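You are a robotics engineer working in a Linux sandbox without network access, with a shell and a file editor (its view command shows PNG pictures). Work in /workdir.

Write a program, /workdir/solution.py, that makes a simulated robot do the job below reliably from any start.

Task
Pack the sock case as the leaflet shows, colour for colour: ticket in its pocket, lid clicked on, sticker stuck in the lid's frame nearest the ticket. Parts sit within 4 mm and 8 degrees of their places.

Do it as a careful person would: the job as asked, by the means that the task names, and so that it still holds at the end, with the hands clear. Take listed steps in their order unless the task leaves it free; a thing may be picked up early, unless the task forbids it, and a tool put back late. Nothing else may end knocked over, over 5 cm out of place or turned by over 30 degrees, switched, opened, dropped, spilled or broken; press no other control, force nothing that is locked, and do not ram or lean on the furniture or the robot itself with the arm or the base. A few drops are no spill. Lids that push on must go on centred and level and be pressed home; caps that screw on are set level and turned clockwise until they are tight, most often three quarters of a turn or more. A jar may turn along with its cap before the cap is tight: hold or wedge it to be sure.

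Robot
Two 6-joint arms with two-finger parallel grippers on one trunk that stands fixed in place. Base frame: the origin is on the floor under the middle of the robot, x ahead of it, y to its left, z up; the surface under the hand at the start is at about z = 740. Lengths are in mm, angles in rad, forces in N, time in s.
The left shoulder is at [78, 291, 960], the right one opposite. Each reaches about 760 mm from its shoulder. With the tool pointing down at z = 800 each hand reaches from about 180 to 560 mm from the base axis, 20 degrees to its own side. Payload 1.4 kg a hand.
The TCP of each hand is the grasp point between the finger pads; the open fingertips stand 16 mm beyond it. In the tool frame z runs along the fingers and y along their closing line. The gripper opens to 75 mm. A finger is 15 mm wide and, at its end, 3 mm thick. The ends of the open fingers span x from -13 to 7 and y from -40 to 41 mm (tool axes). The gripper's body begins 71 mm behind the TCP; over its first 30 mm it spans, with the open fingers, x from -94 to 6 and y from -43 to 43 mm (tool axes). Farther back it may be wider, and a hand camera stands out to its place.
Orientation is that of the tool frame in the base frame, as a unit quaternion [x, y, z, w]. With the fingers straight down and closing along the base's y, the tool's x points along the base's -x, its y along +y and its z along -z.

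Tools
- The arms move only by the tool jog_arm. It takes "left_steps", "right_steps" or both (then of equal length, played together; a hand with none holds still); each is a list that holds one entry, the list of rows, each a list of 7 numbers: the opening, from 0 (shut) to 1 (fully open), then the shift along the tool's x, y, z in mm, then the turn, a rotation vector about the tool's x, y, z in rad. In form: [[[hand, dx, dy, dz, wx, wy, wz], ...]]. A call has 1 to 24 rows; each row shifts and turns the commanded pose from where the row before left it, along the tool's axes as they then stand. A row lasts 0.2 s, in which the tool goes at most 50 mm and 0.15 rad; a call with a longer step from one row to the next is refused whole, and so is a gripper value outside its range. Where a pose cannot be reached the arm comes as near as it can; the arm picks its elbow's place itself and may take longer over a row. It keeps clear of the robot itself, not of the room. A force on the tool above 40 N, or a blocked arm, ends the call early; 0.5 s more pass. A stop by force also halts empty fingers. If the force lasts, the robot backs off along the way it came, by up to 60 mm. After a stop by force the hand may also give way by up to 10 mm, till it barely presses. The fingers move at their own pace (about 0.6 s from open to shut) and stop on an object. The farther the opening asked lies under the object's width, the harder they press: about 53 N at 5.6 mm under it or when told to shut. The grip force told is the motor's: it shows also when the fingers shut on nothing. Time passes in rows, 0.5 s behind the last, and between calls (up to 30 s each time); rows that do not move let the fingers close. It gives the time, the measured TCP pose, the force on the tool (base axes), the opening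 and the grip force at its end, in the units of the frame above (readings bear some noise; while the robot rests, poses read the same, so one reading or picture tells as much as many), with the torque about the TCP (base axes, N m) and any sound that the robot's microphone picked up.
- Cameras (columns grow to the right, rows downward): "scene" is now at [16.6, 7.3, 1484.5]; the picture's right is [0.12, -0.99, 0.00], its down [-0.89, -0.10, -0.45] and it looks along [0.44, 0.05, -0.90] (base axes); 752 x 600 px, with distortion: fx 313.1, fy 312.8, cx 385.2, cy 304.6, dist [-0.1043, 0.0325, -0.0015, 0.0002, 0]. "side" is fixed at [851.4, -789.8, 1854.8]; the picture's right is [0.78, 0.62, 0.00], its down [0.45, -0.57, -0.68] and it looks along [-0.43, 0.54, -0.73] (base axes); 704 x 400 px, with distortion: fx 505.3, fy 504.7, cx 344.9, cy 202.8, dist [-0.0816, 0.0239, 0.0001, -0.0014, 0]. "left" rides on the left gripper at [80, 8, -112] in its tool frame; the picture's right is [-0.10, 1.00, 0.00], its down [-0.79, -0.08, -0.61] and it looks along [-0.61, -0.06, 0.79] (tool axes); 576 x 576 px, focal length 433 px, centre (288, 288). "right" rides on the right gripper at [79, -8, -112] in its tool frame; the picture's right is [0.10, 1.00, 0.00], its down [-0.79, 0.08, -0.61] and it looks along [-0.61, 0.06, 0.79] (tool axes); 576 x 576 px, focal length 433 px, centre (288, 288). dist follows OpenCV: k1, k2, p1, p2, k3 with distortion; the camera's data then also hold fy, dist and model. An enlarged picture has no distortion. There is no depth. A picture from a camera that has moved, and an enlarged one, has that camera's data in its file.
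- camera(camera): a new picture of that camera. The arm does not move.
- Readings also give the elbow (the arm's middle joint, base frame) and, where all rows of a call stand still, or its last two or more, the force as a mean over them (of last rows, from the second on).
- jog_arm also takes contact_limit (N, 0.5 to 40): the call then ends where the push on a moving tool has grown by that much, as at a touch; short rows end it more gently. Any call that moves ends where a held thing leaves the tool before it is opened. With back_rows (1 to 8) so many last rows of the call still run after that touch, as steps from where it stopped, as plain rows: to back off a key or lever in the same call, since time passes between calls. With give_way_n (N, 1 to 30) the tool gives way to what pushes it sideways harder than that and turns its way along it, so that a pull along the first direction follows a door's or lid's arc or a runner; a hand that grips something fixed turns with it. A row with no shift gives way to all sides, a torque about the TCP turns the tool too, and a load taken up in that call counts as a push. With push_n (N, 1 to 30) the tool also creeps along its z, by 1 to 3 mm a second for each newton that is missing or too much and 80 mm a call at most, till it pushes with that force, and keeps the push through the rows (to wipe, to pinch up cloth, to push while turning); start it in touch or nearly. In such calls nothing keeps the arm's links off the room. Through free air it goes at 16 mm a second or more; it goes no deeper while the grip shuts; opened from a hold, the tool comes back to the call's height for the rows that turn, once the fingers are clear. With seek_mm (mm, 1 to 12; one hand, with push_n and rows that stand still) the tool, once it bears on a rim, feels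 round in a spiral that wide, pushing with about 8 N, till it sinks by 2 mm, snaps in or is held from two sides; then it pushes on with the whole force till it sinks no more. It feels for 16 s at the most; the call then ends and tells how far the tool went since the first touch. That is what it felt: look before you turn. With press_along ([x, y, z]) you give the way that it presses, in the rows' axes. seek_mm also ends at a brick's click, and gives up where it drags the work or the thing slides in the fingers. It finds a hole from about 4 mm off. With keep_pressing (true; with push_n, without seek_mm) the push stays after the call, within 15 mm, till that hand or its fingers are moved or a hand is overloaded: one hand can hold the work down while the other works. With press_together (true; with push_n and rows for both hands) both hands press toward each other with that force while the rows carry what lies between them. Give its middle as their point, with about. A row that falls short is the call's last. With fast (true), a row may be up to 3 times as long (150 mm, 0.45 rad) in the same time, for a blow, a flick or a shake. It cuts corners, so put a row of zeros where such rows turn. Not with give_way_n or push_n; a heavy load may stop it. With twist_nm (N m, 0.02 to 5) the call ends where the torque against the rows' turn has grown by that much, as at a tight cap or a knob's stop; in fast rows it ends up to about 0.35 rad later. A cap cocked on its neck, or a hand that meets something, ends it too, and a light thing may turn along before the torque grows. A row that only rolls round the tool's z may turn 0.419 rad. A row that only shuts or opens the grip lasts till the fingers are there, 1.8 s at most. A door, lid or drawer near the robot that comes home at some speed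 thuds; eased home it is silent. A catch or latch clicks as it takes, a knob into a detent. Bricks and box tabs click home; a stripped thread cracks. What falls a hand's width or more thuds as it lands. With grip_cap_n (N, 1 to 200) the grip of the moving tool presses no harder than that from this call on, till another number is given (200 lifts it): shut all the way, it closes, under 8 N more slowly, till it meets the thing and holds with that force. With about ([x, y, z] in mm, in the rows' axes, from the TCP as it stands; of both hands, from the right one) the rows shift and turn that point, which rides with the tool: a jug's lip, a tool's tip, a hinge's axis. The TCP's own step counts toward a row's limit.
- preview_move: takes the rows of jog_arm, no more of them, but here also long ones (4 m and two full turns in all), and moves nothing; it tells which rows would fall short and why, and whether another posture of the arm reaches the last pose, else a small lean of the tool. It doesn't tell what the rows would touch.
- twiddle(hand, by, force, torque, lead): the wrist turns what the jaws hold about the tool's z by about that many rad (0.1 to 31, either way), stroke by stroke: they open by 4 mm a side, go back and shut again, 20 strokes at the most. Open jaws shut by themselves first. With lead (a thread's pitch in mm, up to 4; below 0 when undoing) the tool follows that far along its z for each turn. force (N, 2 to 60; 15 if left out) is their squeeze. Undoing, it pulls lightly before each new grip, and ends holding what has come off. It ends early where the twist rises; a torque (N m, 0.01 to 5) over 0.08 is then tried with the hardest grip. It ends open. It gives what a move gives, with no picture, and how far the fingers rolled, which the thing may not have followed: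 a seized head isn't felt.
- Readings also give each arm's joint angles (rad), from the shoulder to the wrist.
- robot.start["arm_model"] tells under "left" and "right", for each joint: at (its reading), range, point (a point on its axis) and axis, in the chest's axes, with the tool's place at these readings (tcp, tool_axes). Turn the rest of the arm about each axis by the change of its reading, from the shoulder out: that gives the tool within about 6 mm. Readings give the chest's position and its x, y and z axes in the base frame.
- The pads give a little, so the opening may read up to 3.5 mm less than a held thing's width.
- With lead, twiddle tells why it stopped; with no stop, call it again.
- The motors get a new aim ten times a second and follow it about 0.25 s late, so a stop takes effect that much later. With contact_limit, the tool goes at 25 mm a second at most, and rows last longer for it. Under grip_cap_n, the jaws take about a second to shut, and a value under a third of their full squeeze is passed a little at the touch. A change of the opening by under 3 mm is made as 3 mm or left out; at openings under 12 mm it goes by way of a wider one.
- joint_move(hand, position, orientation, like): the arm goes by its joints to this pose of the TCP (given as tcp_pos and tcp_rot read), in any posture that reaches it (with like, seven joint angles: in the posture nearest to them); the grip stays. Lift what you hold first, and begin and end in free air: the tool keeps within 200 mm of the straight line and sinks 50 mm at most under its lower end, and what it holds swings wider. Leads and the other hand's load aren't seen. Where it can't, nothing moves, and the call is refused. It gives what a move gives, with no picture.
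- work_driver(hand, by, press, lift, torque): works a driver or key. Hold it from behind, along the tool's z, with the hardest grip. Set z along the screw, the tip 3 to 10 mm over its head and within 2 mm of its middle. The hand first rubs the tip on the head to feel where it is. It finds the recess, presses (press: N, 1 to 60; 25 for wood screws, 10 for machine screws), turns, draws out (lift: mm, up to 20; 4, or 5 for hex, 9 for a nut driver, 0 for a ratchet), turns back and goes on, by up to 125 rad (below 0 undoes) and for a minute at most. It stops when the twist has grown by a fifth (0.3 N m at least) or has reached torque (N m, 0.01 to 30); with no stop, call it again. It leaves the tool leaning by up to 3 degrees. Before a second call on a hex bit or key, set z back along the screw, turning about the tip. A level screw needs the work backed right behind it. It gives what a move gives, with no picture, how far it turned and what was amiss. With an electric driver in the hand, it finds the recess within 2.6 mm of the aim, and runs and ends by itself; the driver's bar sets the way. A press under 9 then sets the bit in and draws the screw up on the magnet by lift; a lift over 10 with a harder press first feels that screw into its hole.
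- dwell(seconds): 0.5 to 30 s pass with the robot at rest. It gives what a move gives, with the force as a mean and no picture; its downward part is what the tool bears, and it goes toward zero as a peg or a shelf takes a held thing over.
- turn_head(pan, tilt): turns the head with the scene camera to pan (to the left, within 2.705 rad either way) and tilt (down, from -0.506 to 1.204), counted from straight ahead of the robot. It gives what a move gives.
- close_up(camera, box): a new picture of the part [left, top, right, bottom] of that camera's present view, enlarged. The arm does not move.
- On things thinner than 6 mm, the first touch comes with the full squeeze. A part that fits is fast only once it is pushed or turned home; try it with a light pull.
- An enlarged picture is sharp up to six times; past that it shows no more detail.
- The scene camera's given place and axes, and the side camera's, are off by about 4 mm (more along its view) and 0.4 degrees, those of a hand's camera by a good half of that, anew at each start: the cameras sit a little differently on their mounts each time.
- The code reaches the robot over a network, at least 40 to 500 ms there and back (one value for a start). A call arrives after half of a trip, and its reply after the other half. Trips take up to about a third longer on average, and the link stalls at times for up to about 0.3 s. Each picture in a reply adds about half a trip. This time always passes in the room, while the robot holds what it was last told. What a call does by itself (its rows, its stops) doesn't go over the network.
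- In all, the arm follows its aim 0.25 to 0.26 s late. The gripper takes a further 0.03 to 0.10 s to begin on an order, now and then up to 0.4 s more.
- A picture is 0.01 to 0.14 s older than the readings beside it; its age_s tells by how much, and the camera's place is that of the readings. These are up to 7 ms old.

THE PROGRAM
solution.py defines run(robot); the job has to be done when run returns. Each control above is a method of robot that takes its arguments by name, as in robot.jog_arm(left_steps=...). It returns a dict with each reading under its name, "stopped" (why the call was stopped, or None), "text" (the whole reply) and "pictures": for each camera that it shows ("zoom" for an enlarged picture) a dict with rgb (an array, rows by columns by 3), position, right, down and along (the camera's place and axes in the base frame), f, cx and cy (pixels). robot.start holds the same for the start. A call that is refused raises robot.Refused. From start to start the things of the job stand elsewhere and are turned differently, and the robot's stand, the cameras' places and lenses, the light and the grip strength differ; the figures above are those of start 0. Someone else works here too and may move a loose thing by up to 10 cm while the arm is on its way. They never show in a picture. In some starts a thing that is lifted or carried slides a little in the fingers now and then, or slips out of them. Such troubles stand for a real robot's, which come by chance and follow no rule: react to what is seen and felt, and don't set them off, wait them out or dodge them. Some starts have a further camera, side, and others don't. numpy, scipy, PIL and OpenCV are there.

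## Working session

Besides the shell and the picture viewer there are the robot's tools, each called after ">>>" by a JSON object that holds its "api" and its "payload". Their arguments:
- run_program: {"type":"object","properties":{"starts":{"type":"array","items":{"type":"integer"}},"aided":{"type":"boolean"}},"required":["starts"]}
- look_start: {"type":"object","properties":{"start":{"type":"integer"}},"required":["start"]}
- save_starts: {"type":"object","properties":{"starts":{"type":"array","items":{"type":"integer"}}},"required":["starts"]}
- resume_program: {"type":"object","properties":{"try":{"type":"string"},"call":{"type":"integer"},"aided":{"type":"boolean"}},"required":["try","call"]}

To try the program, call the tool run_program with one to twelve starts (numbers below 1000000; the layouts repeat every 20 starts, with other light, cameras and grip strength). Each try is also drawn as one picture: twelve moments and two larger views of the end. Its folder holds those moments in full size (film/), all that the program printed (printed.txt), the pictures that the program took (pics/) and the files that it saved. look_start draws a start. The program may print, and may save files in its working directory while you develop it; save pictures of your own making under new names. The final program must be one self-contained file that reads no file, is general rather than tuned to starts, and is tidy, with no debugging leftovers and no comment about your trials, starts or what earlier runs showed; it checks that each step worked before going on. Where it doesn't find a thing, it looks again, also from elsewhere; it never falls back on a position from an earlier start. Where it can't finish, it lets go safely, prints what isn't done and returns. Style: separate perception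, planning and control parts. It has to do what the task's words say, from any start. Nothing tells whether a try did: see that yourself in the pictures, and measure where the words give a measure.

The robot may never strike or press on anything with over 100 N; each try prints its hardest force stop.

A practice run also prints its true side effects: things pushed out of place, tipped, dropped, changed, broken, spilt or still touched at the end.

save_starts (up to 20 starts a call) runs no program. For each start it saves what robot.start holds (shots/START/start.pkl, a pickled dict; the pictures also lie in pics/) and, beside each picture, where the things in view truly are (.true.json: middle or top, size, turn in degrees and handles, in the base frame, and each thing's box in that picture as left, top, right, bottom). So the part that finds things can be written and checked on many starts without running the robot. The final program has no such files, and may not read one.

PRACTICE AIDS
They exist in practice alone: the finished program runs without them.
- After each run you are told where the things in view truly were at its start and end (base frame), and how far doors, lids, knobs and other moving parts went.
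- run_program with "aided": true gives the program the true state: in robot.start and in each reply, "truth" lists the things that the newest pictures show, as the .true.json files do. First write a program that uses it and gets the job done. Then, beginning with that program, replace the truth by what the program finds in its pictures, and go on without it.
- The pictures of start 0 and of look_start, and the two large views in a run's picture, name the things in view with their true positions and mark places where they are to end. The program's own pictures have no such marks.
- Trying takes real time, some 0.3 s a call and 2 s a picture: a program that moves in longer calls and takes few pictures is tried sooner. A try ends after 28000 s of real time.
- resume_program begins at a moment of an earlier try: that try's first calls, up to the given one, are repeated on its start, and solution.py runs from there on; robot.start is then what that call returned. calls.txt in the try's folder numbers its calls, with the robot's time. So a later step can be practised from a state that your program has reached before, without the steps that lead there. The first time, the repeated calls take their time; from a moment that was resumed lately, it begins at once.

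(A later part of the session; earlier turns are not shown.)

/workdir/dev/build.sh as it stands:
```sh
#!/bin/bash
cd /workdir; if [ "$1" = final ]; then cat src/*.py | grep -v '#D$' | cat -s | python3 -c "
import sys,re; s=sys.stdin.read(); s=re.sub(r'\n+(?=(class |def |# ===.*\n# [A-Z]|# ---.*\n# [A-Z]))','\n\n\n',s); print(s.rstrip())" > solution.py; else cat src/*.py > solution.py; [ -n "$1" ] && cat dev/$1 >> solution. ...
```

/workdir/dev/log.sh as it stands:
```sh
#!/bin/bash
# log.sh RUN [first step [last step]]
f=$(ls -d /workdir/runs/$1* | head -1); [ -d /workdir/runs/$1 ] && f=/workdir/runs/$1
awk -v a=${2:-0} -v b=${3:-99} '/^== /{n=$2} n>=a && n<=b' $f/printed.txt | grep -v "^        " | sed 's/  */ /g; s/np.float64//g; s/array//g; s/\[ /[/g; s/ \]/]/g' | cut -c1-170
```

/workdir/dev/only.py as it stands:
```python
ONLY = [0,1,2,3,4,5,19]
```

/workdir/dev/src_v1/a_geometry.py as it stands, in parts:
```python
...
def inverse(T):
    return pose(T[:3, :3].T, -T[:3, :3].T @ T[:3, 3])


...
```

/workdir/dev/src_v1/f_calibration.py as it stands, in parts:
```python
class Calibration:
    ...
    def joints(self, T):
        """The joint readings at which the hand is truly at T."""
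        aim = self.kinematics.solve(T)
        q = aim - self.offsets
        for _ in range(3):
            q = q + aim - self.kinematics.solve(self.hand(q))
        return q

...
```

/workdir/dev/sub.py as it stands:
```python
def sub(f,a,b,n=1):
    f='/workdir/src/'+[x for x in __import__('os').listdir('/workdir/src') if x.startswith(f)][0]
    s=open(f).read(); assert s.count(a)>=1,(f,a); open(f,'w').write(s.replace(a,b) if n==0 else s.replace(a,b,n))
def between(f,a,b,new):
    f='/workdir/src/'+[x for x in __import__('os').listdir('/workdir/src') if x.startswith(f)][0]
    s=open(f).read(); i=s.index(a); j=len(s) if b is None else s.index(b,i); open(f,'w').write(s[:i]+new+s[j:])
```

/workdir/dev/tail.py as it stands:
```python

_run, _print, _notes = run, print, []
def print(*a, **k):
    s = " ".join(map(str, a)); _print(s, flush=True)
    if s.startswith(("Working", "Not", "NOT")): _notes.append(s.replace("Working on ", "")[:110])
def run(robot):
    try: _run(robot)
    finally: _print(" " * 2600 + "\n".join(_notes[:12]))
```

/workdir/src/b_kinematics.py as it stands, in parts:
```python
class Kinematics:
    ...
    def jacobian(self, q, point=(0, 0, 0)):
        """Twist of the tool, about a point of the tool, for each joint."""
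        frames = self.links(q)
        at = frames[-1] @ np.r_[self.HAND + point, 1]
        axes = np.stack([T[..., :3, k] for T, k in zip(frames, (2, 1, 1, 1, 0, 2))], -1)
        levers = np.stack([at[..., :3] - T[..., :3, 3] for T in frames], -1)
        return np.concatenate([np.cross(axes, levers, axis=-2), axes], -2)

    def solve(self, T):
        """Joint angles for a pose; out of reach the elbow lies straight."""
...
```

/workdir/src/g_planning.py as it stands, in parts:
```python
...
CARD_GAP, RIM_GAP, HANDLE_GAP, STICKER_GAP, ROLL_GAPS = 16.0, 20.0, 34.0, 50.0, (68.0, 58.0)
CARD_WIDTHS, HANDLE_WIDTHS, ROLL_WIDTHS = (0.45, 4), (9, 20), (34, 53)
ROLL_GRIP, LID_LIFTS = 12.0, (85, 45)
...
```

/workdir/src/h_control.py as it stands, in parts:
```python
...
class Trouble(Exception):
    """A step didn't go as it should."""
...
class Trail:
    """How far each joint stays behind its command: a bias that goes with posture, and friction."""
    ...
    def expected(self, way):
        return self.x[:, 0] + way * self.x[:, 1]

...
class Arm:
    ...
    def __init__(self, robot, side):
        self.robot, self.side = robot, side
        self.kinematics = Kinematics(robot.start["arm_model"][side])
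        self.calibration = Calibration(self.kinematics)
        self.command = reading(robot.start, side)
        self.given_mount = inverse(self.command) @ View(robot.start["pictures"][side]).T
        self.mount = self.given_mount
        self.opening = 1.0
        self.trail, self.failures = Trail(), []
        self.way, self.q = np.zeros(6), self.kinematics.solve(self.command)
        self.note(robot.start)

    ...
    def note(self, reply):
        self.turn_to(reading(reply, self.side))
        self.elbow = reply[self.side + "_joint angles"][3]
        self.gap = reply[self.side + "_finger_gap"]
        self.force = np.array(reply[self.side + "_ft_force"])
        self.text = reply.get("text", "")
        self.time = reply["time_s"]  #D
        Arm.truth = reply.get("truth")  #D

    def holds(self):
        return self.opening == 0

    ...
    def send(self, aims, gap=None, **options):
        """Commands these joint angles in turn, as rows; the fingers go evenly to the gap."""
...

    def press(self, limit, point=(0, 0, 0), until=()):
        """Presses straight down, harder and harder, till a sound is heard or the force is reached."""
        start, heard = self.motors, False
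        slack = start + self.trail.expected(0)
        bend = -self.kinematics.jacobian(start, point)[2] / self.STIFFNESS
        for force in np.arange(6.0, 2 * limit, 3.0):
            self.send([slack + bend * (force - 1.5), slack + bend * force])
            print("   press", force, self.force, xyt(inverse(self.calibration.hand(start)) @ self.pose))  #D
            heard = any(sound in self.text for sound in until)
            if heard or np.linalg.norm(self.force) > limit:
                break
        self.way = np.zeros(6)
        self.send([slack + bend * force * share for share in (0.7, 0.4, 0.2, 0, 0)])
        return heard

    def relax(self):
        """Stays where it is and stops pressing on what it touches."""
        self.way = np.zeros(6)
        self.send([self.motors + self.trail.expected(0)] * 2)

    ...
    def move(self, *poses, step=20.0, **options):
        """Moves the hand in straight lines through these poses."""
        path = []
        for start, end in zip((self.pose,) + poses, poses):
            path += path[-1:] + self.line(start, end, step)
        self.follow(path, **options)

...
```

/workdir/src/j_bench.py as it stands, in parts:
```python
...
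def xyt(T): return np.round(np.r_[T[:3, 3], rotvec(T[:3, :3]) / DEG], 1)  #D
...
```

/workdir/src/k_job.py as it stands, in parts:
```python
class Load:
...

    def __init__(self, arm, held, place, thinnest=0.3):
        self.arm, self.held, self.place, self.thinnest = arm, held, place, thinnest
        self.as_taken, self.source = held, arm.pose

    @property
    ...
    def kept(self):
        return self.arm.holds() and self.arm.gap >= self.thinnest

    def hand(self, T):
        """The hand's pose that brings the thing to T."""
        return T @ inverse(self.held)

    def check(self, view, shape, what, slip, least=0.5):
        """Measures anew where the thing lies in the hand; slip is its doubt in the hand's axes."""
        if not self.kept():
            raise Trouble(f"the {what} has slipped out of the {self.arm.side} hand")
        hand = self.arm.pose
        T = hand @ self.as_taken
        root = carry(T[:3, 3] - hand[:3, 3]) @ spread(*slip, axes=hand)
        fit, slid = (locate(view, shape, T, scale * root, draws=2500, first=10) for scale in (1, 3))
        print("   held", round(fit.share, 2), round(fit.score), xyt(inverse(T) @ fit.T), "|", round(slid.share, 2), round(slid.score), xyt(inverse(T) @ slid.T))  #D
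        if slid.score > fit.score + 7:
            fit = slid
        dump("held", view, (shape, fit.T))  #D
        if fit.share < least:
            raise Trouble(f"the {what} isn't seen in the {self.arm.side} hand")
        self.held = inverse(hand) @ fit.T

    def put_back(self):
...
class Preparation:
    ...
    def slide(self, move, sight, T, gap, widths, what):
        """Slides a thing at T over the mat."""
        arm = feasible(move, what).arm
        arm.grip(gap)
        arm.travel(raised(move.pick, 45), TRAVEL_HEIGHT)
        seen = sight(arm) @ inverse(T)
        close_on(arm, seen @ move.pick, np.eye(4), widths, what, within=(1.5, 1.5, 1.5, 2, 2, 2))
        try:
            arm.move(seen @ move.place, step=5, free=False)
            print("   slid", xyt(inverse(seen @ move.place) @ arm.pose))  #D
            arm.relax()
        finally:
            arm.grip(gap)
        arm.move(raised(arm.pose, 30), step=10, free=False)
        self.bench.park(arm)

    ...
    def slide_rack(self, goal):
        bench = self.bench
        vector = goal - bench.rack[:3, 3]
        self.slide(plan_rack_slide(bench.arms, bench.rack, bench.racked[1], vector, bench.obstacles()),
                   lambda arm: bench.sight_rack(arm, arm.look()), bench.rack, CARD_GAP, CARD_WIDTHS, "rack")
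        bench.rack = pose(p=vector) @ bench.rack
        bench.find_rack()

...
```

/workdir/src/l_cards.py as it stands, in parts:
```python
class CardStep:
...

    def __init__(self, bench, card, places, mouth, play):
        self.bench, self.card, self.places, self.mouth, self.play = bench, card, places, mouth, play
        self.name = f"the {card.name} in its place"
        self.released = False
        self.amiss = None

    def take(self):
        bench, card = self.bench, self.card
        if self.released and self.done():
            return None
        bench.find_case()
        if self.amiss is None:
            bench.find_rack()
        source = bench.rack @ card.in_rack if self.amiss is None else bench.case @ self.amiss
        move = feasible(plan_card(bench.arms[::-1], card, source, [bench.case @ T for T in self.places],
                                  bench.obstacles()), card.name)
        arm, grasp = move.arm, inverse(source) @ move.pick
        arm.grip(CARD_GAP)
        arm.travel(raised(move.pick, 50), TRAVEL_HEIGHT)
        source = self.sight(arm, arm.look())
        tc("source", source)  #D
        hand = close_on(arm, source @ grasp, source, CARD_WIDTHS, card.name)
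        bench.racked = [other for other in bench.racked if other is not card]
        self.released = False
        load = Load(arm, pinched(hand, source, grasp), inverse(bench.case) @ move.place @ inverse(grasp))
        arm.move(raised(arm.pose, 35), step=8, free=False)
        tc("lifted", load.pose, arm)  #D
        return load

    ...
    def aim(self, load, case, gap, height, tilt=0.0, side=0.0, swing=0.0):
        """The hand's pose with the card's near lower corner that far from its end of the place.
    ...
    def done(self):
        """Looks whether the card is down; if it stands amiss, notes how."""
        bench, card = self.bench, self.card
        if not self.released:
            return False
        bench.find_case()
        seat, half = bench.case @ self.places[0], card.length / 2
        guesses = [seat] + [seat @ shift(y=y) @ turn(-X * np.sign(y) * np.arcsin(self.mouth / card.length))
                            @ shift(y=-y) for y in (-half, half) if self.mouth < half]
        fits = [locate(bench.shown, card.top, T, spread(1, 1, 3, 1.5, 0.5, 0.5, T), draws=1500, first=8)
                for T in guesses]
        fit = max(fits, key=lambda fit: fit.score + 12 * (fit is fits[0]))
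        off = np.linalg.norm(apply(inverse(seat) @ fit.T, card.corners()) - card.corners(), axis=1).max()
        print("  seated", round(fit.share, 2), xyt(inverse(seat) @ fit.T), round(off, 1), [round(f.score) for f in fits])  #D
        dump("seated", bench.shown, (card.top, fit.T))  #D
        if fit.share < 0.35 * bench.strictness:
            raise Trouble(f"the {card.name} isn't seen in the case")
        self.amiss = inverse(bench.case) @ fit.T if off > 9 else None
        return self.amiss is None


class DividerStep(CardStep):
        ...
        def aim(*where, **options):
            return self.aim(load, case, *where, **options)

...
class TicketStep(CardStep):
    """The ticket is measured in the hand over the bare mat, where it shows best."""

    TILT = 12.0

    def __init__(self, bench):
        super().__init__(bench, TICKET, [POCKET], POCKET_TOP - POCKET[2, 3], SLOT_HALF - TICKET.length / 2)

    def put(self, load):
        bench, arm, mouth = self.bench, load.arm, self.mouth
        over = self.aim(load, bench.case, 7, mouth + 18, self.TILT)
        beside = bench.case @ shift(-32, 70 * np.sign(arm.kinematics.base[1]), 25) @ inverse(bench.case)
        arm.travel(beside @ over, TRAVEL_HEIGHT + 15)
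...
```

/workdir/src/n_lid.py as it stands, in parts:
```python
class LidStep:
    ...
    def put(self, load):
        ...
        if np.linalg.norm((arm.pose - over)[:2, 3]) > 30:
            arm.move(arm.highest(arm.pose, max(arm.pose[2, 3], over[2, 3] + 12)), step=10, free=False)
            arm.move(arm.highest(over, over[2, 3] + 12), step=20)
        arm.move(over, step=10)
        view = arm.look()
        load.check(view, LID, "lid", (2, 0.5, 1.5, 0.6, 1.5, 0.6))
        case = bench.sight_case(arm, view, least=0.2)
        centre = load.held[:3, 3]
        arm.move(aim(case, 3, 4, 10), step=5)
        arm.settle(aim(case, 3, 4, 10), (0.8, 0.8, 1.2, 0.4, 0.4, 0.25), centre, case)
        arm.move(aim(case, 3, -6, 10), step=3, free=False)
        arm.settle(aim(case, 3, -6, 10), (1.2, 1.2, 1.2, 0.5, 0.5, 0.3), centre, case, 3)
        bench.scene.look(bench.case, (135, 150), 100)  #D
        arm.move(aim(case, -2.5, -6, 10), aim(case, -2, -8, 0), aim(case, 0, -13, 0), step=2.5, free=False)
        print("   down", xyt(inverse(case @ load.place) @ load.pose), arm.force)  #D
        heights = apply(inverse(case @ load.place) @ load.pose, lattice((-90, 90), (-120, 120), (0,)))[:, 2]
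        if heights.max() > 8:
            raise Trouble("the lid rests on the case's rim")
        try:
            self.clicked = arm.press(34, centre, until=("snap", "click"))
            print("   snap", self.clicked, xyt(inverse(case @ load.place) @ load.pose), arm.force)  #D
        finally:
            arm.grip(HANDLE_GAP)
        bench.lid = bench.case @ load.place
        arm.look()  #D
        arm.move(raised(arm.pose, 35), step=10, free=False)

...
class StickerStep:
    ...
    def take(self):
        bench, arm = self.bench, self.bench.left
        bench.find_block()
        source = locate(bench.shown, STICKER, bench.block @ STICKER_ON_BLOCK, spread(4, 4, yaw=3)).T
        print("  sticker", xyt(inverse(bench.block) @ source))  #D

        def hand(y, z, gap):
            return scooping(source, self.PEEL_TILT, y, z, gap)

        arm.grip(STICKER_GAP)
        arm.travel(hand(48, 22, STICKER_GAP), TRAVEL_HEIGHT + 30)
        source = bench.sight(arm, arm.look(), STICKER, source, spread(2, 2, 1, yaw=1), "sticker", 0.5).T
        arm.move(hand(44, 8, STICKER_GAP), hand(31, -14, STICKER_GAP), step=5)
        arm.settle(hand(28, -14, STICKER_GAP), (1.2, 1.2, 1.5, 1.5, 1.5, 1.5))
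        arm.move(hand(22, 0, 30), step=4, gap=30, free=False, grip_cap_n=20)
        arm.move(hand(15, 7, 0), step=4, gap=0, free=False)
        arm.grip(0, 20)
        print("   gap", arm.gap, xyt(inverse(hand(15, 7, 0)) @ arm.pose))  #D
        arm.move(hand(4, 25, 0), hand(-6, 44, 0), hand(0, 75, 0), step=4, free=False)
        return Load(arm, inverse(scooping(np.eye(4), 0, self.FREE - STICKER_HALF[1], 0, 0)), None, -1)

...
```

```bash
cd /workdir/dev; cat > e1.py <<'EOF'
from sub import *
sub('g_','CARD_WIDTHS, HANDLE_WIDTHS, ROLL_WIDTHS = (0.45, 4), (9, 20), (34, 53)',
 'DIVIDER_WIDTHS, PAPER_WIDTHS, HANDLE_WIDTHS, ROLL_WIDTHS = (0.45, 4), (-1, 4), (9, 20), (34, 53)')
sub('k_','''    def __init__(self, arm, held, place, thinnest=0.3):
        self.arm, self.held, self.place, self.thinnest = arm, held, place, thinnest
        self.as_taken, self.source = held, arm.pose
''','''    def __init__(self, arm, held, place, widths):
        self.arm, self.held, self.place, self.thinnest = arm, held, place, widths[0]
        self.as_taken, self.source = held, arm.pose
        self.unseen = 0
''')
sub('k_','''        return self.arm.holds() and self.arm.gap >= self.thinnest
''','''        """Paper is too thin to be felt; it counts as lost when it has twice not been seen."""
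        return self.arm.holds() and self.arm.gap >= self.thinnest and (self.thinnest > 0 or self.unseen < 2)
''')
sub('k_','''        if fit.share < least:
            raise Trouble(f"the {what} isn't seen in the {self.arm.side} hand")
''','''        if fit.share < least:
            self.unseen += 1
            raise Trouble(f"the {what} isn't seen in the {self.arm.side} hand")
''')
sub('k_','bench.rack, CARD_GAP, CARD_WIDTHS, "rack")','bench.rack, CARD_GAP, DIVIDER_WIDTHS, "rack")')
sub('k_','''            arm.move(seen @ move.place, step=5, free=False)
''','''            arm.drag(seen @ move.place)
''')
sub('l_','''    def __init__(self, bench, card, places, mouth, play):
        self.bench, self.card, self.places, self.mouth, self.play = bench, card, places, mouth, play
''','''    WIDTHS = DIVIDER_WIDTHS

    def __init__(self, bench, card, places, mouth, play):
        self.bench, self.card, self.places, self.mouth, self.play = bench, card, places, mouth, play
''')
sub('l_','source, CARD_WIDTHS, card.name)','source, self.WIDTHS, card.name)')
sub('l_','inverse(bench.case) @ move.place @ inverse(grasp))\n','inverse(bench.case) @ move.place @ inverse(grasp),\n                    self.WIDTHS)\n')
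sub('l_','    TILT = 12.0\n','    TILT, WIDTHS = 12.0, PAPER_WIDTHS\n')
sub('l_','if off > 9 else','if off > 12 else')
sub('m_','inverse(bench.case) @ move.place @ inverse(grasp))','inverse(bench.case) @ move.place @ inverse(grasp), ROLL_WIDTHS)')
sub('n_','inverse(bench.case) @ move.place @ inverse(grasp))','inverse(bench.case) @ move.place @ inverse(grasp),\n                    HANDLE_WIDTHS)')
sub('n_','None, -1)','None, PAPER_WIDTHS)')
sub('h_','''    def relax(self):''','''    def drag(self, T, within=3.0, most=50.0):
        """Moves against a light load, commanding as far past the pose as the hand stays behind it."""
        self.move(T, step=5, free=False)
        goal = self.calibration.joints(T)
        for _ in range(4):
            behind = np.linalg.norm((T - self.pose)[:3, 3])
            print("   drag", round(behind, 1), self.force)  #D
            most -= behind
            if behind < within or most < 0:
                break
            command = self.kinematics.solve(self.command)
            self.send([command + (goal - self.q) * share for share in (0.2, 0.4, 0.6, 0.8, 0.9, 0.9, 0.9)])

    def relax(self):''')
sub('h_','''        self.text = reply.get("text", "")
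''','''        self.text = reply.get("text", "")
        self.clicks += any(sound in self.text for sound in ("snap", "click"))
''')
sub('h_','self.trail, self.failures = Trail(), []','self.trail, self.failures, self.clicks = Trail(), [], 0')
between('h_','    def press(self, limit','    def drag(','''    def press(self, limit, point=(0, 0, 0)):
        """Presses straight down, harder and harder, till something clicks or the force is reached."""
        start, clicks = self.motors, self.clicks
        slack = start + self.trail.expected(0)
        bend = -self.kinematics.jacobian(start, point)[2] / self.STIFFNESS
        for force in np.arange(6.0, 2 * limit, 3.0):
            self.send([slack + bend * (force - 1.5), slack + bend * force])
            print("   press", force, self.force, xyt(inverse(self.calibration.hand(start)) @ self.pose))  #D
            if self.clicks > clicks or np.linalg.norm(self.force) > limit:
                break
        self.way = np.zeros(6)
        self.send([slack + bend * force * share for share in (0.7, 0.4, 0.2, 0, 0)])

''')
sub('n_','''        arm.move(aim(case, 3, 4, 10), step=5)
''','''        clicks = arm.clicks
        arm.move(aim(case, 3, 4, 10), step=5)
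''')
sub('n_','''            self.clicked = arm.press(34, centre, until=("snap", "click"))
''','''            arm.press(34 if arm.clicks == clicks else 12, centre)
            self.clicked = arm.clicks > clicks
''')
EOF
python3 e1.py; cat sub.py; echo 'ONLY = [0,20,21]' > only.py; ./build.sh only.py; grep -h "heard" ../runs/*/printed.txt | sed 's/[0-9.]\+/N/g' | cut -c1-120 | sort | uniq -c | sort -rn | head
```

```text
def sub(f,a,b,n=1):
    f='/workdir/src/'+[x for x in __import__('os').listdir('/workdir/src') if x.startswith(f)][0]
    s=open(f).read(); assert s.count(a)>=1,(f,a); open(f,'w').write(s.replace(a,b) if n==0 else s.replace(a,b,n))
def between(f,a,b,new):
    f='/workdir/src/'+[x for x in __import__('os').listdir('/workdir/src') if x.startswith(f)][0]
    s=open(f).read(); i=s.index(a); j=len(s) if b is None else s.index(b,i); open(f,'w').write(s[:i]+new+s[j:])
      1    ! heard: snap
```

```bash
cd /workdir/dev; cat > e1.py <<'EOF'
from sub import *
sub('h_','''        self.clicks += any(sound in self.text for sound in ("snap", "click"))
''','''        sounds = self.text.partition("heard:")[2].split("\\n")[0]
        self.clicks += "snap" in sounds or "click" in sounds
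''')
EOF
python3 e1.py; ./build.sh only.py
```

```text
(no output)
```

>>> {"api": "run_program", "payload": {"starts": [0,1,2,4,11,15], "aided": true}}

```text
start 0: the program ran to its end; ended at 396 s after 157 calls; force stops 0; side effects: case sticker is still touched; picture: runs/028_start0/film.png
truly, at the start (base frame, mm): long divider middle [346.0, -310.0, 774.0], turned -90.0 degrees; long divider middle [321.0, -310.0, 774.0], turned -90.0 degrees; short divider middle [296.0, -310.0, 774.0], turned -90.0 degrees; short divider middle [271.0, -310.0, 774.0], turned -90.0 degrees; short divider middle [246.0, -310.0, 774.0], turned -90.0 degrees; pink ticket middle [221.0, -310.0, 786.0], turned -90.0 degrees; teal rolled face cloth middle [297.0, 288.0, 782.0], turned -4.0 degrees; white rolled face cloth middle [447.0, 164.0, 782.0], turned -164.0 degrees; white rolled face cloth middle [499.0, 368.0, 782.0], turned 179.0 degrees; teal rolled face cloth middle [321.0, 367.0, 782.0], turned -179.0 degrees; red sock roll middle [415.0, 246.0, 782.0], turned 98.0 degrees; yellow sock roll middle [540.0, 285.0, 782.0], turned 10.0 degrees; red sock roll middle [415.0, 410.0, 782.0], turned -168.0 degrees; yellow sock roll middle [415.0, 328.0, 782.0], turned -121.0 degrees; black sock roll middle [258.0, 81.0, 782.0], turned 27.0 degrees; black sock roll middle [302.0, 176.0, 782.0], turned -7.0 degrees
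truly, at the end (base frame, mm): long divider middle [346.0, -310.0, 774.0], turned -90.0 degrees; long divider middle [321.0, -310.0, 774.0], turned -90.0 degrees; short divider middle [296.0, -310.0, 774.0], turned -90.0 degrees; short divider middle [271.0, -310.0, 774.0], turned -90.0 degrees; short divider middle [246.0, -310.0, 774.0], turned -90.0 degrees; pink ticket middle [221.0, -310.0, 786.0], turned -90.0 degrees; teal rolled face cloth middle [297.0, 288.0, 782.0], turned -4.0 degrees; white rolled face cloth middle [447.0, 164.0, 782.0], turned -164.0 degrees; white rolled face cloth middle [499.0, 368.0, 782.0], turned 179.0 degrees; teal rolled face cloth middle [321.0, 367.0, 782.0], turned -179.0 degrees; red sock roll middle [415.0, 246.0, 782.0], turned 98.0 degrees; yellow sock roll middle [540.0, 285.0, 782.0], turned 10.0 degrees; red sock roll middle [415.0, 410.0, 782.0], turned -168.0 degrees; yellow sock roll middle [415.0, 328.0, 782.0], turned -121.0 degrees; black sock roll middle [258.0, 81.0, 782.0], turned 27.0 degrees; black sock roll middle [302.0, 176.0, 782.0], turned -7.0 degrees
                                                                                                                                                                                                                                                                                                                                                                                                                                                                                                                                                                                                                                                                                                                                                                                                                                                                                                                                                                                                                                                                                                                                                                                                                                                                                                             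                                                                                                                                                                                                                                                                                                                                                                                                                                                                                                                                                                                             the lid clicked on: the right arm can't reach there
the lid clicked on: the right arm can't reach there
the lid clicked on: the right arm can't reach there
the lid clicked on: the right arm can't reach there
the lid clicked on: the right arm can't reach there
the lid clicked on: the right arm can't reach there
the lid clicked on: the right arm can't reach there
the lid clicked on: the right arm can't reach there
Not done: the lid clicked on; the sticker stuck in its frame
the sticker stuck in its frame: the left arm can't reach there
the sticker stuck in its frame: the left arm can't reach there
the sticker stuck in its frame: the left arm can't reach there

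start 1: the program ran to its end; ended at 462 s after 184 calls; force stops 0; side effects: none; picture: runs/028_start1/film.png
truly, at the start (base frame, mm): long divider middle [446.0, -210.0, 774.0], turned -90.0 degrees; long divider middle [421.0, -210.0, 774.0], turned -90.0 degrees; short divider middle [396.0, -210.0, 774.0], turned -90.0 degrees; short divider middle [371.0, -210.0, 774.0], turned -90.0 degrees; short divider middle [346.0, -210.0, 774.0], turned -90.0 degrees; pink ticket middle [321.0, -210.0, 786.0], turned -90.0 degrees; teal rolled face cloth middle [402.0, 335.0, 782.0], turned -88.0 degrees; white rolled face cloth middle [623.0, 337.0, 782.0], turned -26.0 degrees; white rolled face cloth middle [610.0, 510.0, 782.0], turned 4.0 degrees; teal rolled face cloth middle [371.0, 425.0, 782.0], turned -115.0 degrees; red sock roll middle [341.0, 313.0, 782.0], turned -3.0 degrees; yellow sock roll middle [575.0, 430.0, 782.0], turned -89.0 degrees; red sock roll middle [493.0, 519.0, 782.0], turned -7.0 degrees; yellow sock roll middle [505.0, 369.0, 782.0], turned 73.0 degrees; black sock roll middle [610.0, 264.0, 782.0], turned -74.0 degrees; black sock roll middle [397.0, 236.0, 782.0], turned -100.0 degrees
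truly, at the end (base frame, mm): long divider middle [446.0, -210.0, 774.0], turned -90.0 degrees; long divider middle [421.0, -210.0, 774.0], turned -90.0 degrees; short divider middle [396.0, -210.0, 774.0], turned -90.0 degrees; short divider middle [371.0, -210.0, 774.0], turned -90.0 degrees; short divider middle [346.0, -210.0, 774.0], turned -90.0 degrees; pink ticket middle [321.0, -210.0, 786.0], turned -90.0 degrees; teal rolled face cloth middle [402.0, 335.0, 782.0], turned -88.0 degrees; white rolled face cloth middle [623.0, 337.0, 782.0], turned -26.0 degrees; white rolled face cloth middle [610.0, 510.0, 782.0], turned 4.0 degrees; teal rolled face cloth middle [371.0, 425.0, 782.0], turned -115.0 degrees; red sock roll middle [341.0, 313.0, 782.0], turned -3.0 degrees; yellow sock roll middle [575.0, 430.0, 782.0], turned -89.0 degrees; red sock roll middle [493.0, 519.0, 782.0], turned -7.0 degrees; yellow sock roll middle [505.0, 369.0, 782.0], turned 73.0 degrees; black sock roll middle [610.0, 264.0, 782.0], turned -74.0 degrees; black sock roll middle [397.0, 236.0, 782.0], turned -100.0 degrees
                                                                                                                                                                                                                                                                                                                                                                                                                                                                                                                                                                                                                                                                                                                                                                                                                                                                                                                                                                                                                                                                                                                                                                                                                                                                                                              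                                                                                                                                                                                                                                                                                                                                                                                                                                                                                                                                                                                            the lid clicked on: the right arm can't reach there
the lid clicked on: the right arm can't reach there
the lid clicked on: the right arm can't reach there
the lid clicked on: the right arm can't reach there
the lid clicked on: the right arm can't reach there
the lid clicked on: the right arm can't reach there
the lid clicked on: the right arm can't reach there
the lid clicked on: the right arm can't reach there
Not done: the lid clicked on; the sticker stuck in its frame
the sticker stuck in its frame: the left arm can't reach there
the sticker stuck in its frame: the left arm can't reach there
the sticker stuck in its frame: the left arm can't reach there

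start 2: the program ran to its end; ended at 254 s after 133 calls; force stops 0; side effects: none; picture: runs/028_start2/film.png
truly, at the start (base frame, mm): long divider middle [346.0, -410.0, 774.0], turned -90.0 degrees; long divider middle [321.0, -410.0, 774.0], turned -90.0 degrees; short divider middle [296.0, -410.0, 774.0], turned -90.0 degrees; short divider middle [271.0, -410.0, 774.0], turned -90.0 degrees; short divider middle [246.0, -410.0, 774.0], turned -90.0 degrees; pink ticket middle [221.0, -410.0, 786.0], turned -90.0 degrees; teal rolled face cloth middle [242.0, 66.0, 782.0], turned -14.0 degrees; white rolled face cloth middle [550.0, 169.0, 782.0], turned 164.0 degrees; white rolled face cloth middle [538.0, 313.0, 782.0], turned -82.0 degrees; teal rolled face cloth middle [258.0, 192.0, 782.0], turned 178.0 degrees; red sock roll middle [271.0, -3.0, 782.0], turned 92.0 degrees; yellow sock roll middle [492.0, 238.0, 782.0], turned -78.0 degrees; red sock roll middle [443.0, 317.0, 782.0], turned -113.0 degrees; yellow sock roll middle [415.0, 228.0, 782.0], turned -121.0 degrees; black sock roll middle [510.0, 64.0, 782.0], turned -74.0 degrees; black sock roll middle [338.0, 132.0, 782.0], turned 162.0 degrees
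truly, at the end (base frame, mm): long divider middle [346.0, -410.0, 774.0], turned -90.0 degrees; long divider middle [321.0, -410.0, 774.0], turned -90.0 degrees; short divider middle [296.0, -410.0, 774.0], turned -90.0 degrees; short divider middle [271.0, -410.0, 774.0], turned -90.0 degrees; short divider middle [246.0, -410.0, 774.0], turned -90.0 degrees; pink ticket middle [221.0, -410.0, 786.0], turned -90.0 degrees; teal rolled face cloth middle [242.0, 66.0, 782.0], turned -14.0 degrees; white rolled face cloth middle [550.0, 169.0, 782.0], turned 164.0 degrees; white rolled face cloth middle [538.0, 313.0, 782.0], turned -82.0 degrees; teal rolled face cloth middle [258.0, 192.0, 782.0], turned 178.0 degrees; red sock roll middle [271.0, -3.0, 782.0], turned 92.0 degrees; yellow sock roll middle [492.0, 238.0, 782.0], turned -78.0 degrees; red sock roll middle [443.0, 317.0, 782.0], turned -113.0 degrees; yellow sock roll middle [415.0, 228.0, 782.0], turned -121.0 degrees; black sock roll middle [510.0, 64.0, 782.0], turned -74.0 degrees; black sock roll middle [338.0, 132.0, 782.0], turned 162.0 degrees

start 4: the program ran to its end; ended at 302 s after 142 calls; force stops 0; side effects: none; picture: runs/028_start4/film.png
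truly, at the start (base frame, mm): long divider middle [346.0, -260.0, 774.0], turned -90.0 degrees; long divider middle [321.0, -260.0, 774.0], turned -90.0 degrees; short divider middle [296.0, -260.0, 774.0], turned -90.0 degrees; short divider middle [271.0, -260.0, 774.0], turned -90.0 degrees; short divider middle [246.0, -260.0, 774.0], turned -90.0 degrees; pink ticket middle [221.0, -260.0, 786.0], turned -90.0 degrees; teal rolled face cloth middle [341.0, 275.0, 782.0], turned -176.0 degrees; white rolled face cloth middle [463.0, 470.0, 782.0], turned 145.0 degrees; white rolled face cloth middle [535.0, 458.0, 782.0], turned -4.0 degrees; teal rolled face cloth middle [284.0, 364.0, 782.0], turned -159.0 degrees; red sock roll middle [415.0, 296.0, 782.0], turned 98.0 degrees; yellow sock roll middle [256.0, 278.0, 782.0], turned -78.0 degrees; red sock roll middle [362.0, 462.0, 782.0], turned 52.0 degrees; yellow sock roll middle [429.0, 368.0, 782.0], turned -179.0 degrees; black sock roll middle [510.0, 214.0, 782.0], turned -74.0 degrees; black sock roll middle [284.0, 163.0, 782.0], turned 60.0 degrees
truly, at the end (base frame, mm): long divider middle [346.0, -260.0, 774.0], turned -90.0 degrees; long divider middle [321.0, -260.0, 774.0], turned -90.0 degrees; short divider middle [296.0, -260.0, 774.0], turned -90.0 degrees; short divider middle [271.0, -260.0, 774.0], turned -90.0 degrees; short divider middle [246.0, -260.0, 774.0], turned -90.0 degrees; pink ticket middle [221.0, -260.0, 786.0], turned -90.0 degrees; teal rolled face cloth middle [341.0, 275.0, 782.0], turned -176.0 degrees; white rolled face cloth middle [463.0, 470.0, 782.0], turned 145.0 degrees; white rolled face cloth middle [535.0, 458.0, 782.0], turned -4.0 degrees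; teal rolled face cloth middle [284.0, 364.0, 782.0], turned -159.0 degrees; red sock roll middle [415.0, 296.0, 782.0], turned 98.0 degrees; yellow sock roll middle [256.0, 278.0, 782.0], turned -78.0 degrees; red sock roll middle [362.0, 462.0, 782.0], turned 52.0 degrees; yellow sock roll middle [429.0, 368.0, 782.0], turned -179.0 degrees; black sock roll middle [510.0, 214.0, 782.0], turned -74.0 degrees; black sock roll middle [284.0, 163.0, 782.0], turned 60.0 degrees

start 11: the program ran to its end; ended at 487 s after 259 calls; force stops 0; side effects: none; picture: runs/028_start11/film.png
truly, at the start (base frame, mm): long divider middle [296.0, -210.0, 774.0], turned -90.0 degrees; long divider middle [271.0, -210.0, 774.0], turned -90.0 degrees; short divider middle [246.0, -210.0, 774.0], turned -90.0 degrees; short divider middle [221.0, -210.0, 774.0], turned -90.0 degrees; short divider middle [196.0, -210.0, 774.0], turned -90.0 degrees; teal rolled face cloth middle [193.0, 313.0, 782.0], turned 155.0 degrees; white rolled face cloth middle [253.0, 195.0, 782.0], turned -2.0 degrees; white rolled face cloth middle [469.0, 528.0, 782.0], turned 94.0 degrees; teal rolled face cloth middle [270.0, 428.0, 782.0], turned 51.0 degrees; red sock roll middle [365.0, 346.0, 782.0], turned 98.0 degrees; yellow sock roll middle [460.0, 428.0, 782.0], turned 145.0 degrees; red sock roll middle [365.0, 510.0, 782.0], turned -168.0 degrees; yellow sock roll middle [365.0, 428.0, 782.0], turned -121.0 degrees; black sock roll middle [512.0, 262.0, 782.0], turned -163.0 degrees; black sock roll middle [352.0, 262.0, 782.0], turned -33.0 degrees; blue sock roll middle [482.0, 340.0, 782.0], turned -53.0 degrees
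truly, at the end (base frame, mm): long divider middle [323.0, -211.0, 774.0], turned -90.0 degrees; long divider middle [298.0, -210.0, 774.0], turned -90.0 degrees; short divider middle [273.0, -211.0, 774.0], turned -90.0 degrees; short divider middle [248.0, -211.0, 774.0], turned -90.0 degrees; short divider middle [223.0, -211.0, 774.0], turned -90.0 degrees; pink ticket middle [197.0, -211.0, 786.0], turned -90.0 degrees; teal rolled face cloth middle [193.0, 313.0, 782.0], turned 155.0 degrees; white rolled face cloth middle [253.0, 195.0, 782.0], turned -2.0 degrees; white rolled face cloth middle [469.0, 528.0, 782.0], turned 94.0 degrees; teal rolled face cloth middle [270.0, 428.0, 782.0], turned 51.0 degrees; red sock roll middle [365.0, 346.0, 782.0], turned 98.0 degrees; yellow sock roll middle [460.0, 428.0, 782.0], turned 145.0 degrees; red sock roll middle [365.0, 510.0, 782.0], turned -168.0 degrees; yellow sock roll middle [365.0, 428.0, 782.0], turned -121.0 degrees; black sock roll middle [512.0, 262.0, 782.0], turned -163.0 degrees; black sock roll middle [352.0, 262.0, 782.0], turned -33.0 degrees
                                                                                                                                                                                                                                                                                                                                                                                                                                                                                                                                                                                                                                                                                                                                                                                                                                                                                                                                                                                                                                                                                                                                                                                                                                                                                                            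                                                                                                                                                                                                                                                                                                                                                                                                                                                                                                                                                                                                                                                                                                                                                                                                                                                                                        the things found and within reach: the fingers don't get round the rack
the lid clicked on: the right arm can't reach there
the lid clicked on: the right arm can't reach there
the lid clicked on: the right arm can't reach there
the lid clicked on: the right arm can't reach there
the lid clicked on: the right arm can't reach there
the lid clicked on: the right arm can't reach there

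start 15: the program ran to its end; ended at 361 s after 163 calls; force stops 0; side effects: none; picture: runs/028_start15/film.png
truly, at the start (base frame, mm): long divider middle [296.0, -410.0, 774.0], turned -90.0 degrees; long divider middle [271.0, -410.0, 774.0], turned -90.0 degrees; short divider middle [246.0, -410.0, 774.0], turned -90.0 degrees; short divider middle [221.0, -410.0, 774.0], turned -90.0 degrees; short divider middle [196.0, -410.0, 774.0], turned -90.0 degrees; pink ticket middle [171.0, -410.0, 786.0], turned -90.0 degrees; teal rolled face cloth middle [296.0, 139.0, 782.0], turned -92.0 degrees; white rolled face cloth middle [369.0, 56.0, 782.0], turned -176.0 degrees; white rolled face cloth middle [460.0, 282.0, 782.0], turned 73.0 degrees; teal rolled face cloth middle [211.0, 220.0, 782.0], turned 63.0 degrees; red sock roll middle [472.0, 70.0, 782.0], turned -6.0 degrees; yellow sock roll middle [288.0, 235.0, 782.0], turned 78.0 degrees; red sock roll middle [365.0, 310.0, 782.0], turned -168.0 degrees; yellow sock roll middle [261.0, 318.0, 782.0], turned 40.0 degrees; black sock roll middle [453.0, 199.0, 782.0], turned 109.0 degrees; black sock roll middle [220.0, -19.0, 782.0], turned 102.0 degrees
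truly, at the end (base frame, mm): long divider middle [318.0, -409.0, 774.0], turned -90.0 degrees; long divider middle [293.0, -409.0, 774.0], turned -90.0 degrees; short divider middle [268.0, -409.0, 774.0], turned -90.0 degrees; short divider middle [243.0, -409.0, 774.0], turned -90.0 degrees; short divider middle [218.0, -409.0, 774.0], turned -90.0 degrees; pink ticket middle [193.0, -409.0, 786.0], turned -90.0 degrees; teal rolled face cloth middle [296.0, 139.0, 782.0], turned -91.0 degrees; white rolled face cloth middle [369.0, 56.0, 782.0], turned -176.0 degrees; white rolled face cloth middle [460.0, 282.0, 782.0], turned 73.0 degrees; teal rolled face cloth middle [211.0, 220.0, 782.0], turned 64.0 degrees; red sock roll middle [472.0, 70.0, 782.0], turned -6.0 degrees; yellow sock roll middle [288.0, 235.0, 782.0], turned 78.0 degrees; red sock roll middle [365.0, 310.0, 782.0], turned -168.0 degrees; yellow sock roll middle [261.0, 318.0, 782.0], turned 40.0 degrees; black sock roll middle [453.0, 199.0, 782.0], turned 109.0 degrees; black sock roll middle [220.0, -19.0, 782.0], turned 102.0 degrees
```

```bash
cd /workdir; for s in 0 1 11; do echo "-- $s"; dev/log.sh 028_start$s 20 20 | head -16; done; for s in 2 4 15; do echo "-- $s"; dev/log.sh 028_start$s 20 21 | grep -v "press [0-9]"; done
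```

```text
-- 0
== 20 the lid clicked on 98.9
 find case [455.1 -5.7 749. 0. 0. 0.3] 0.92
 find lid [463.9 -315.8 749. 0. 0. 0.3] 1.0
 plan lid right 1.0 pitch 10
 sight lid 0.74 144 [-8.2 -3.8 -0.6 -0.6 0.7 0.2]
 settle 0 [1.2 0.3 0.7 -0.1 0.1 0.1]
 settle 1 [0. 0.6 -0.1 0.1 -0. -0.]
 gap 15.4 [-0.5 0.1 0.2 0. -0.1 -0.]
 held 1.0 173 [-0.3 0.3 -0.2 -0.6 0.2 -0.1] | 1.0 173 [-0.3 0.3 -0.2 -0.6 0.2 -0.1]
 sight case 0.82 108 [-0.4 2.5 -0.9 0.4 -0.2 -0.1]
Working on the lid clicked on: the right arm can't reach there
 find case [455.1 -5.7 749. 0. 0. 0.3] 0.93
 held 1.0 173 [-0.3 0.3 -0.2 -0.5 0.2 -0.1] | 1.0 173 [-0.3 0.3 -0.2 -0.5 0.2 -0.1]
 sight case 0.81 108 [1.7 0.7 1. 0.4 -0.6 -0.2]
Working on the lid clicked on: the right arm can't reach there
 find case [455.1 -5.7 749. 0. 0. 0.3] 0.93
-- 1
== 20 the lid clicked on 145.4
 find case [526.6 52.1 749. 0. 0. 0.7] 0.9
 find lid [561.8 -222.6 749. 0. 0. -0.1] 1.0
 plan lid right 0.06 pitch 45
 sight lid 0.86 121 [-3. 2.2 1.1 0. 0.4 0.2]
 settle 3 [1.5 -1. 0.9 -0.2 0. -0.]
 settle 7 [2.3 -0. 1.4 0.1 -0.5 -0.1]
 gap 15.4 [1.2 1. 0.9 -0.1 0.2 -0.]
 held 0.84 143 [0. 0.2 0.2 0.4 -0.1 -0.2] | 0.84 143 [0. 0.2 0.3 0.4 -0.1 -0.3]
 sight case 0.69 59 [-0.2 0.8 1.5 0.3 -0.1 -0.1]
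Working on the lid clicked on: the right arm can't reach there
 find case [526.6 52.1 749. 0. 0. 0.7] 0.9
 held 0.84 142 [0. 0.1 0.3 0.4 -0. -0.2] | 0.84 142 [0. 0.1 0.3 0.3 -0. -0.2]
 sight case 0.71 58 [-1.2 1.7 1.6 0.4 -0.2 0.2]
Working on the lid clicked on: the right arm can't reach there
 find case [526.6 52.1 749. 0. 0. 0.7] 0.9
-- 11
== 20 the lid clicked on 197.4
 find case [414.8 92.7 749. 0. 0. 0.] 0.96
 find lid [437.2 -217.2 749. 0. 0. -0.1] 1.0
 plan lid right 1.0 pitch 20
 sight lid 0.96 184 [-5. 0.5 -1.9 0.1 0.3 0.1]
 settle 0 [-0.6 0.4 -1.8 0. 0.4 -0.2]
 settle 1 [-0.9 1.9 1. 0.3 0.1 0.1]
 gap 15.4 [1.9 -0.3 0.4 0.1 0.2 0.3]
 held 0.87 144 [0.2 -1.6 -0.2 -0.5 -0.1 0.1] | 0.87 144 [0.2 -1.6 -0.1 -0.5 -0.1 0.1]
 sight case 0.74 82 [2.7 0.6 0.8 0.3 -0.5 -0.1]
Working on the lid clicked on: the right arm can't reach there
 find case [414.8 92.6 749. 0. 0. 0.] 0.95
 held 0.85 130 [0.2 1.1 -5.1 0.6 -0. 0.1] | 0.86 144 [0.2 1.3 -5.1 0.6 -0. 0.1]
 sight case 0.74 82 [2.4 0.7 0.1 0.2 -0.3 -0.]
Working on the lid clicked on: the right arm can't reach there
 find case [414.8 92.5 749. 0. 0. 0.] 0.95
-- 2
== 20 the lid clicked on 80.8
 find case [453.2 -110.8 749. 0. 0. -0.1] 0.97
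 find lid [460.4 -421.6 749. 0. 0. -0.1] 1.0
 plan lid right 1.0 pitch 5
 sight lid 0.78 141 [1.9 5.5 3.9 -0.5 -0.1 0.2]
 settle 0 [-0.1 2.4 -2.3 -0.2 0.3 0.1]
 settle 0 [0.6 1.3 -0.5 -0.1 0.1 -0.1]
 gap 15.6 [-1.4 0.5 0.1 -0.3 -0.1 0.1]
 held 0.98 161 [-0.6 -1.8 1.7 -0.3 0.4 -0.] | 0.99 165 [-0.6 -1.8 1.7 -0.3 0.4 -0.]
 sight case 0.75 114 [3.2 0.3 3.9 0. -0.4 -0.1]
 settle 10 [-0.3 -0. -0.6 -0.1 -0.1 0.]
 settle 1 [1.1 -0.5 -0.2 -0.1 0.3 0.1]
 down [1.4 0.3 2.7 -0.2 -0.1 0.2] [-7. -3. -0.1]
 ! heard: snap
 snap True [1.5 0.1 -0.1 -0.2 -0.2 0.3] [-1.4 -0.2 -0.6]
 find case [453.2 -110.9 749. 0. 0. -0.1] 0.95
 find lid [454.8 -111.1 789.2 0. 0. -179.7] 1.0
 lid [1.6 -0.1 40.2 0. 0. -179.6]
== 21 the sticker stuck in its frame 148.8
 find sticker's block [277.1 -140.4 749. 0. 0. -0.1] 0.81
 sticker [-17.2 37.9 50.5 0. 0. 0.]
 sight sticker 1.0 88 [-3.6 -0.2 3.1 -0.3 -0. 0.1]
 settle 1 [-0.1 -0.8 -1. -0.1 0.1 -0.]
 gap 0.3 [0.8 0. 0.1 0. 0.1 0.6]
 sight lid 0.8 98 [2.3 1.2 -0.2 0.2 -0.4 -0.]
 settle 2 [-0.7 -0.4 0.9 0.1 -0. -0.2]
 sticker held 0.82 61 [2.6 0.6 -0.2 2.7 -0.2 -0.4]
 find lid [454.8 -110.4 789.2 0. 0. -179.9] 0.97
 sticker 0.8 [4.5 -4.4 0. 0. 0. -0.5]
 plan fingertips onto the sticker left 1.0 pitch 30
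 sight lid 0.59 95 [1.4 1. 1.1 0.1 -0. 0.1]
 pressed [-2.4 -2.4 2.3] [-1.7 -0.3 4.9]
 pressed [-0.9 -0.9 1.8] [1. -2.9 9.4]
 pressed [-1.2 -1.3 2.2] [0.6 -1.8 9.2]
 pressed [-0.4 1. 1.7] [0.3 -0.6 9.2]
 pressed [1.6 0.1 1.3] [0.6 -0.2 9.8]
 find lid [454.8 -110.6 789.2 0. 0. -179.9] 1.0
 sticker 0.69 [3.4 -4.4 0. 0. 0. -0.1]
-- 4
== 20 the lid clicked on 95.8
 find case [458. 38.5 749. 0. 0. -0.1] 0.96
 find lid [465. -272.1 749. 0. 0. -0.1] 1.0
 plan lid right 1.0 pitch 25
 sight lid 0.94 170 [-5.6 2.7 -1.3 0.1 0.4 0.2]
 settle 0 [-0.7 1.3 -2. 0.4 0. 0.3]
 settle 0 [0.1 0.1 -0.1 0.4 0. 0.1]
 gap 15.5 [0.2 -0.2 0.2 0.1 0.4 -0.1]
 held 0.98 172 [-0.1 -0.9 1.1 -0.1 0.2 -0.1] | 0.98 172 [-0.1 -0.9 1.1 -0.1 0.2 -0.1]
 sight case 0.78 83 [0.9 2.2 -0.8 0.3 -0.1 -0.2]
 settle 10 [-3.6 -4.1 -6.1 -0.6 0.5 -0.1]
 settle 3 [2.6 1.9 3.3 0.1 0.2 -0.]
 down [-0.3 -1.9 4.3 0.2 0.1 -0.] [0.2 -0.5 2.3]
 ! heard: snap
 snap True [-0.6 -2.1 1.2 0.3 0.3 -0.1] [-4.1 -2.2 -2.9]
 find case [457.7 37.8 749. 0. 0. -0.1] 0.84
 find lid [459.1 38.1 789.2 0. 0. -0.1] 1.0
 lid [1.4 0.3 40.2 0. 0. 0.]
== 21 the sticker stuck in its frame 178.4
 find sticker's block [281.7 8.5 749. 0. 0. -0.1] 0.83
 sticker [-17.2 37.9 50.5 0. 0. -0.]
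 sight sticker 1.0 88 [-3.8 0.7 3.6 -0.2 -0.3 0.2]
 settle 2 [0.3 -0.9 0.5 0.1 -0.1 0.7]
 gap 0.4 [3.5 -0.7 1.4 0.8 0.7 0.4]
 sight lid 0.88 95 [-2.2 -2.2 1.7 -0.6 0.1 0.]
 settle 4 [-0.2 0.3 -1. 0.3 -0.2 -0.]
 sticker held 0.87 65 [0.4 -0.5 0.3 2.2 -0.5 -0.3]
 find lid [459. 38.8 789.2 0. 0. -0.2] 1.0
 sticker 0.91 [1.9 -3.1 0. 0. 0. -0.4]
 plan fingertips onto the sticker left 1.0 pitch 5
 sight lid 0.83 134 [-1.1 -1.7 2.6 -0.1 -0. -0.1]
 pressed [-0.8 1.1 1.3] [4.3 -3.4 10.4]
 pressed [0.6 1.1 1.8] [5. -3.3 11.2]
 pressed [-0.3 0.8 1.5] [5.7 -3.4 10.6]
 pressed [1. 1.4 1.6] [3.3 -2.4 10.]
 pressed [1.2 -0.8 1.7] [5.1 -2.2 10.6]
 find lid [459. 38.7 789.2 0. 0. -0.2] 1.0
 sticker 1.0 [1. -3.2 0. -0. -0. 0.]
-- 15
== 20 the lid clicked on 163.6
 find case [409. -105.9 749. 0. 0. 0.] 0.93
 find lid [430.7 -415.9 749. 0. 0. 0.1] 0.97
 plan lid right 1.0 pitch 5
 sight lid 0.78 147 [-3.1 -0.1 -0.5 -0.7 0.6 0.5]
 settle 1 [1.1 -1.4 -0.8 -0.4 0. 0.1]
 settle 1 [0.2 -0.5 0.6 -0.2 0.1 0.1]
 gap 15.5 [-0.2 1.4 0.6 -0.4 0.1 0.1]
 held 1.0 163 [-0.7 0.5 1.1 -0.4 0.7 -0.2] | 1.0 165 [-0.7 0.5 1.1 -0.4 0.7 -0.2]
 sight case 0.78 112 [1. 0.7 1.6 0.2 -0.3 0.]
 settle 1 [-0.2 0.4 0. 0.1 -0.1 -0.2]
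 settle 1 [0.4 0.2 0.5 0.1 -0.2 0.1]
 down [0.2 -0.8 3.1 -0.1 0.1 0.2] [-4.9 -2.1 1.2]
 ! heard: snap
 snap True [0.8 -0.8 0.1 -0.1 -0.1 0.2] [-3.2 -1.4 -1.4]
 find case [408.5 -105.8 749. 0. 0. 0.1] 0.89
 find lid [409.9 -106. 789.2 -0. 0. -179.8] 1.0
 lid [1.4 -0.2 40.2 -0. 0. -179.9]
== 21 the sticker stuck in its frame 235.8
 find sticker's block [232.8 -135.6 749. 0. 0. 0.1] 0.83
 sticker [-17.2 37.8 50.5 0. 0. -0.1]
 sight sticker 1.0 88 [-3.4 0.2 3.5 -0.1 -0.2 0.3]
 settle 2 [-0.2 -0.2 -0.4 0.6 0.4 0.2]
 gap 0.3 [2.6 0.1 0.1 0.1 -0. 0.6]
 sight lid 0.81 96 [2.2 1.4 0.4 0.1 -0.2 0.1]
 settle 4 [-0.5 0.2 -0.3 -0.2 -0.2 -0.3]
 sticker held 0.83 62 [2.8 -0.9 0.7 2.5 -0. 0.]
 find lid [409.9 -105.8 789.2 -0. 0. -179.9] 1.0
 sticker 0.95 [2.3 -4.8 0. -0. 0. 0.6]
 plan fingertips onto the sticker left 1.0 pitch 20
 sight lid 0.99 151 [0.8 1. 1.9 0.1 0.1 0.1]
 pressed [3.3 1.4 2.] [3.3 -3.1 10.8]
 pressed [4. -0.5 2.1] [1.4 -3.4 11.3]
 pressed [4.2 -1.2 0.7] [0. -2. 11.4]
 pressed [4. -1.1 2.] [1.8 -1.5 12.6]
 pressed [3.8 -0.7 1.6] [1.3 -2.3 11.7]
 find lid [410.1 -106.1 789.2 -0. 0. -179.9] 1.0
 sticker 1.0 [1.6 -4.7 0. -0. 0. 0.1]
```

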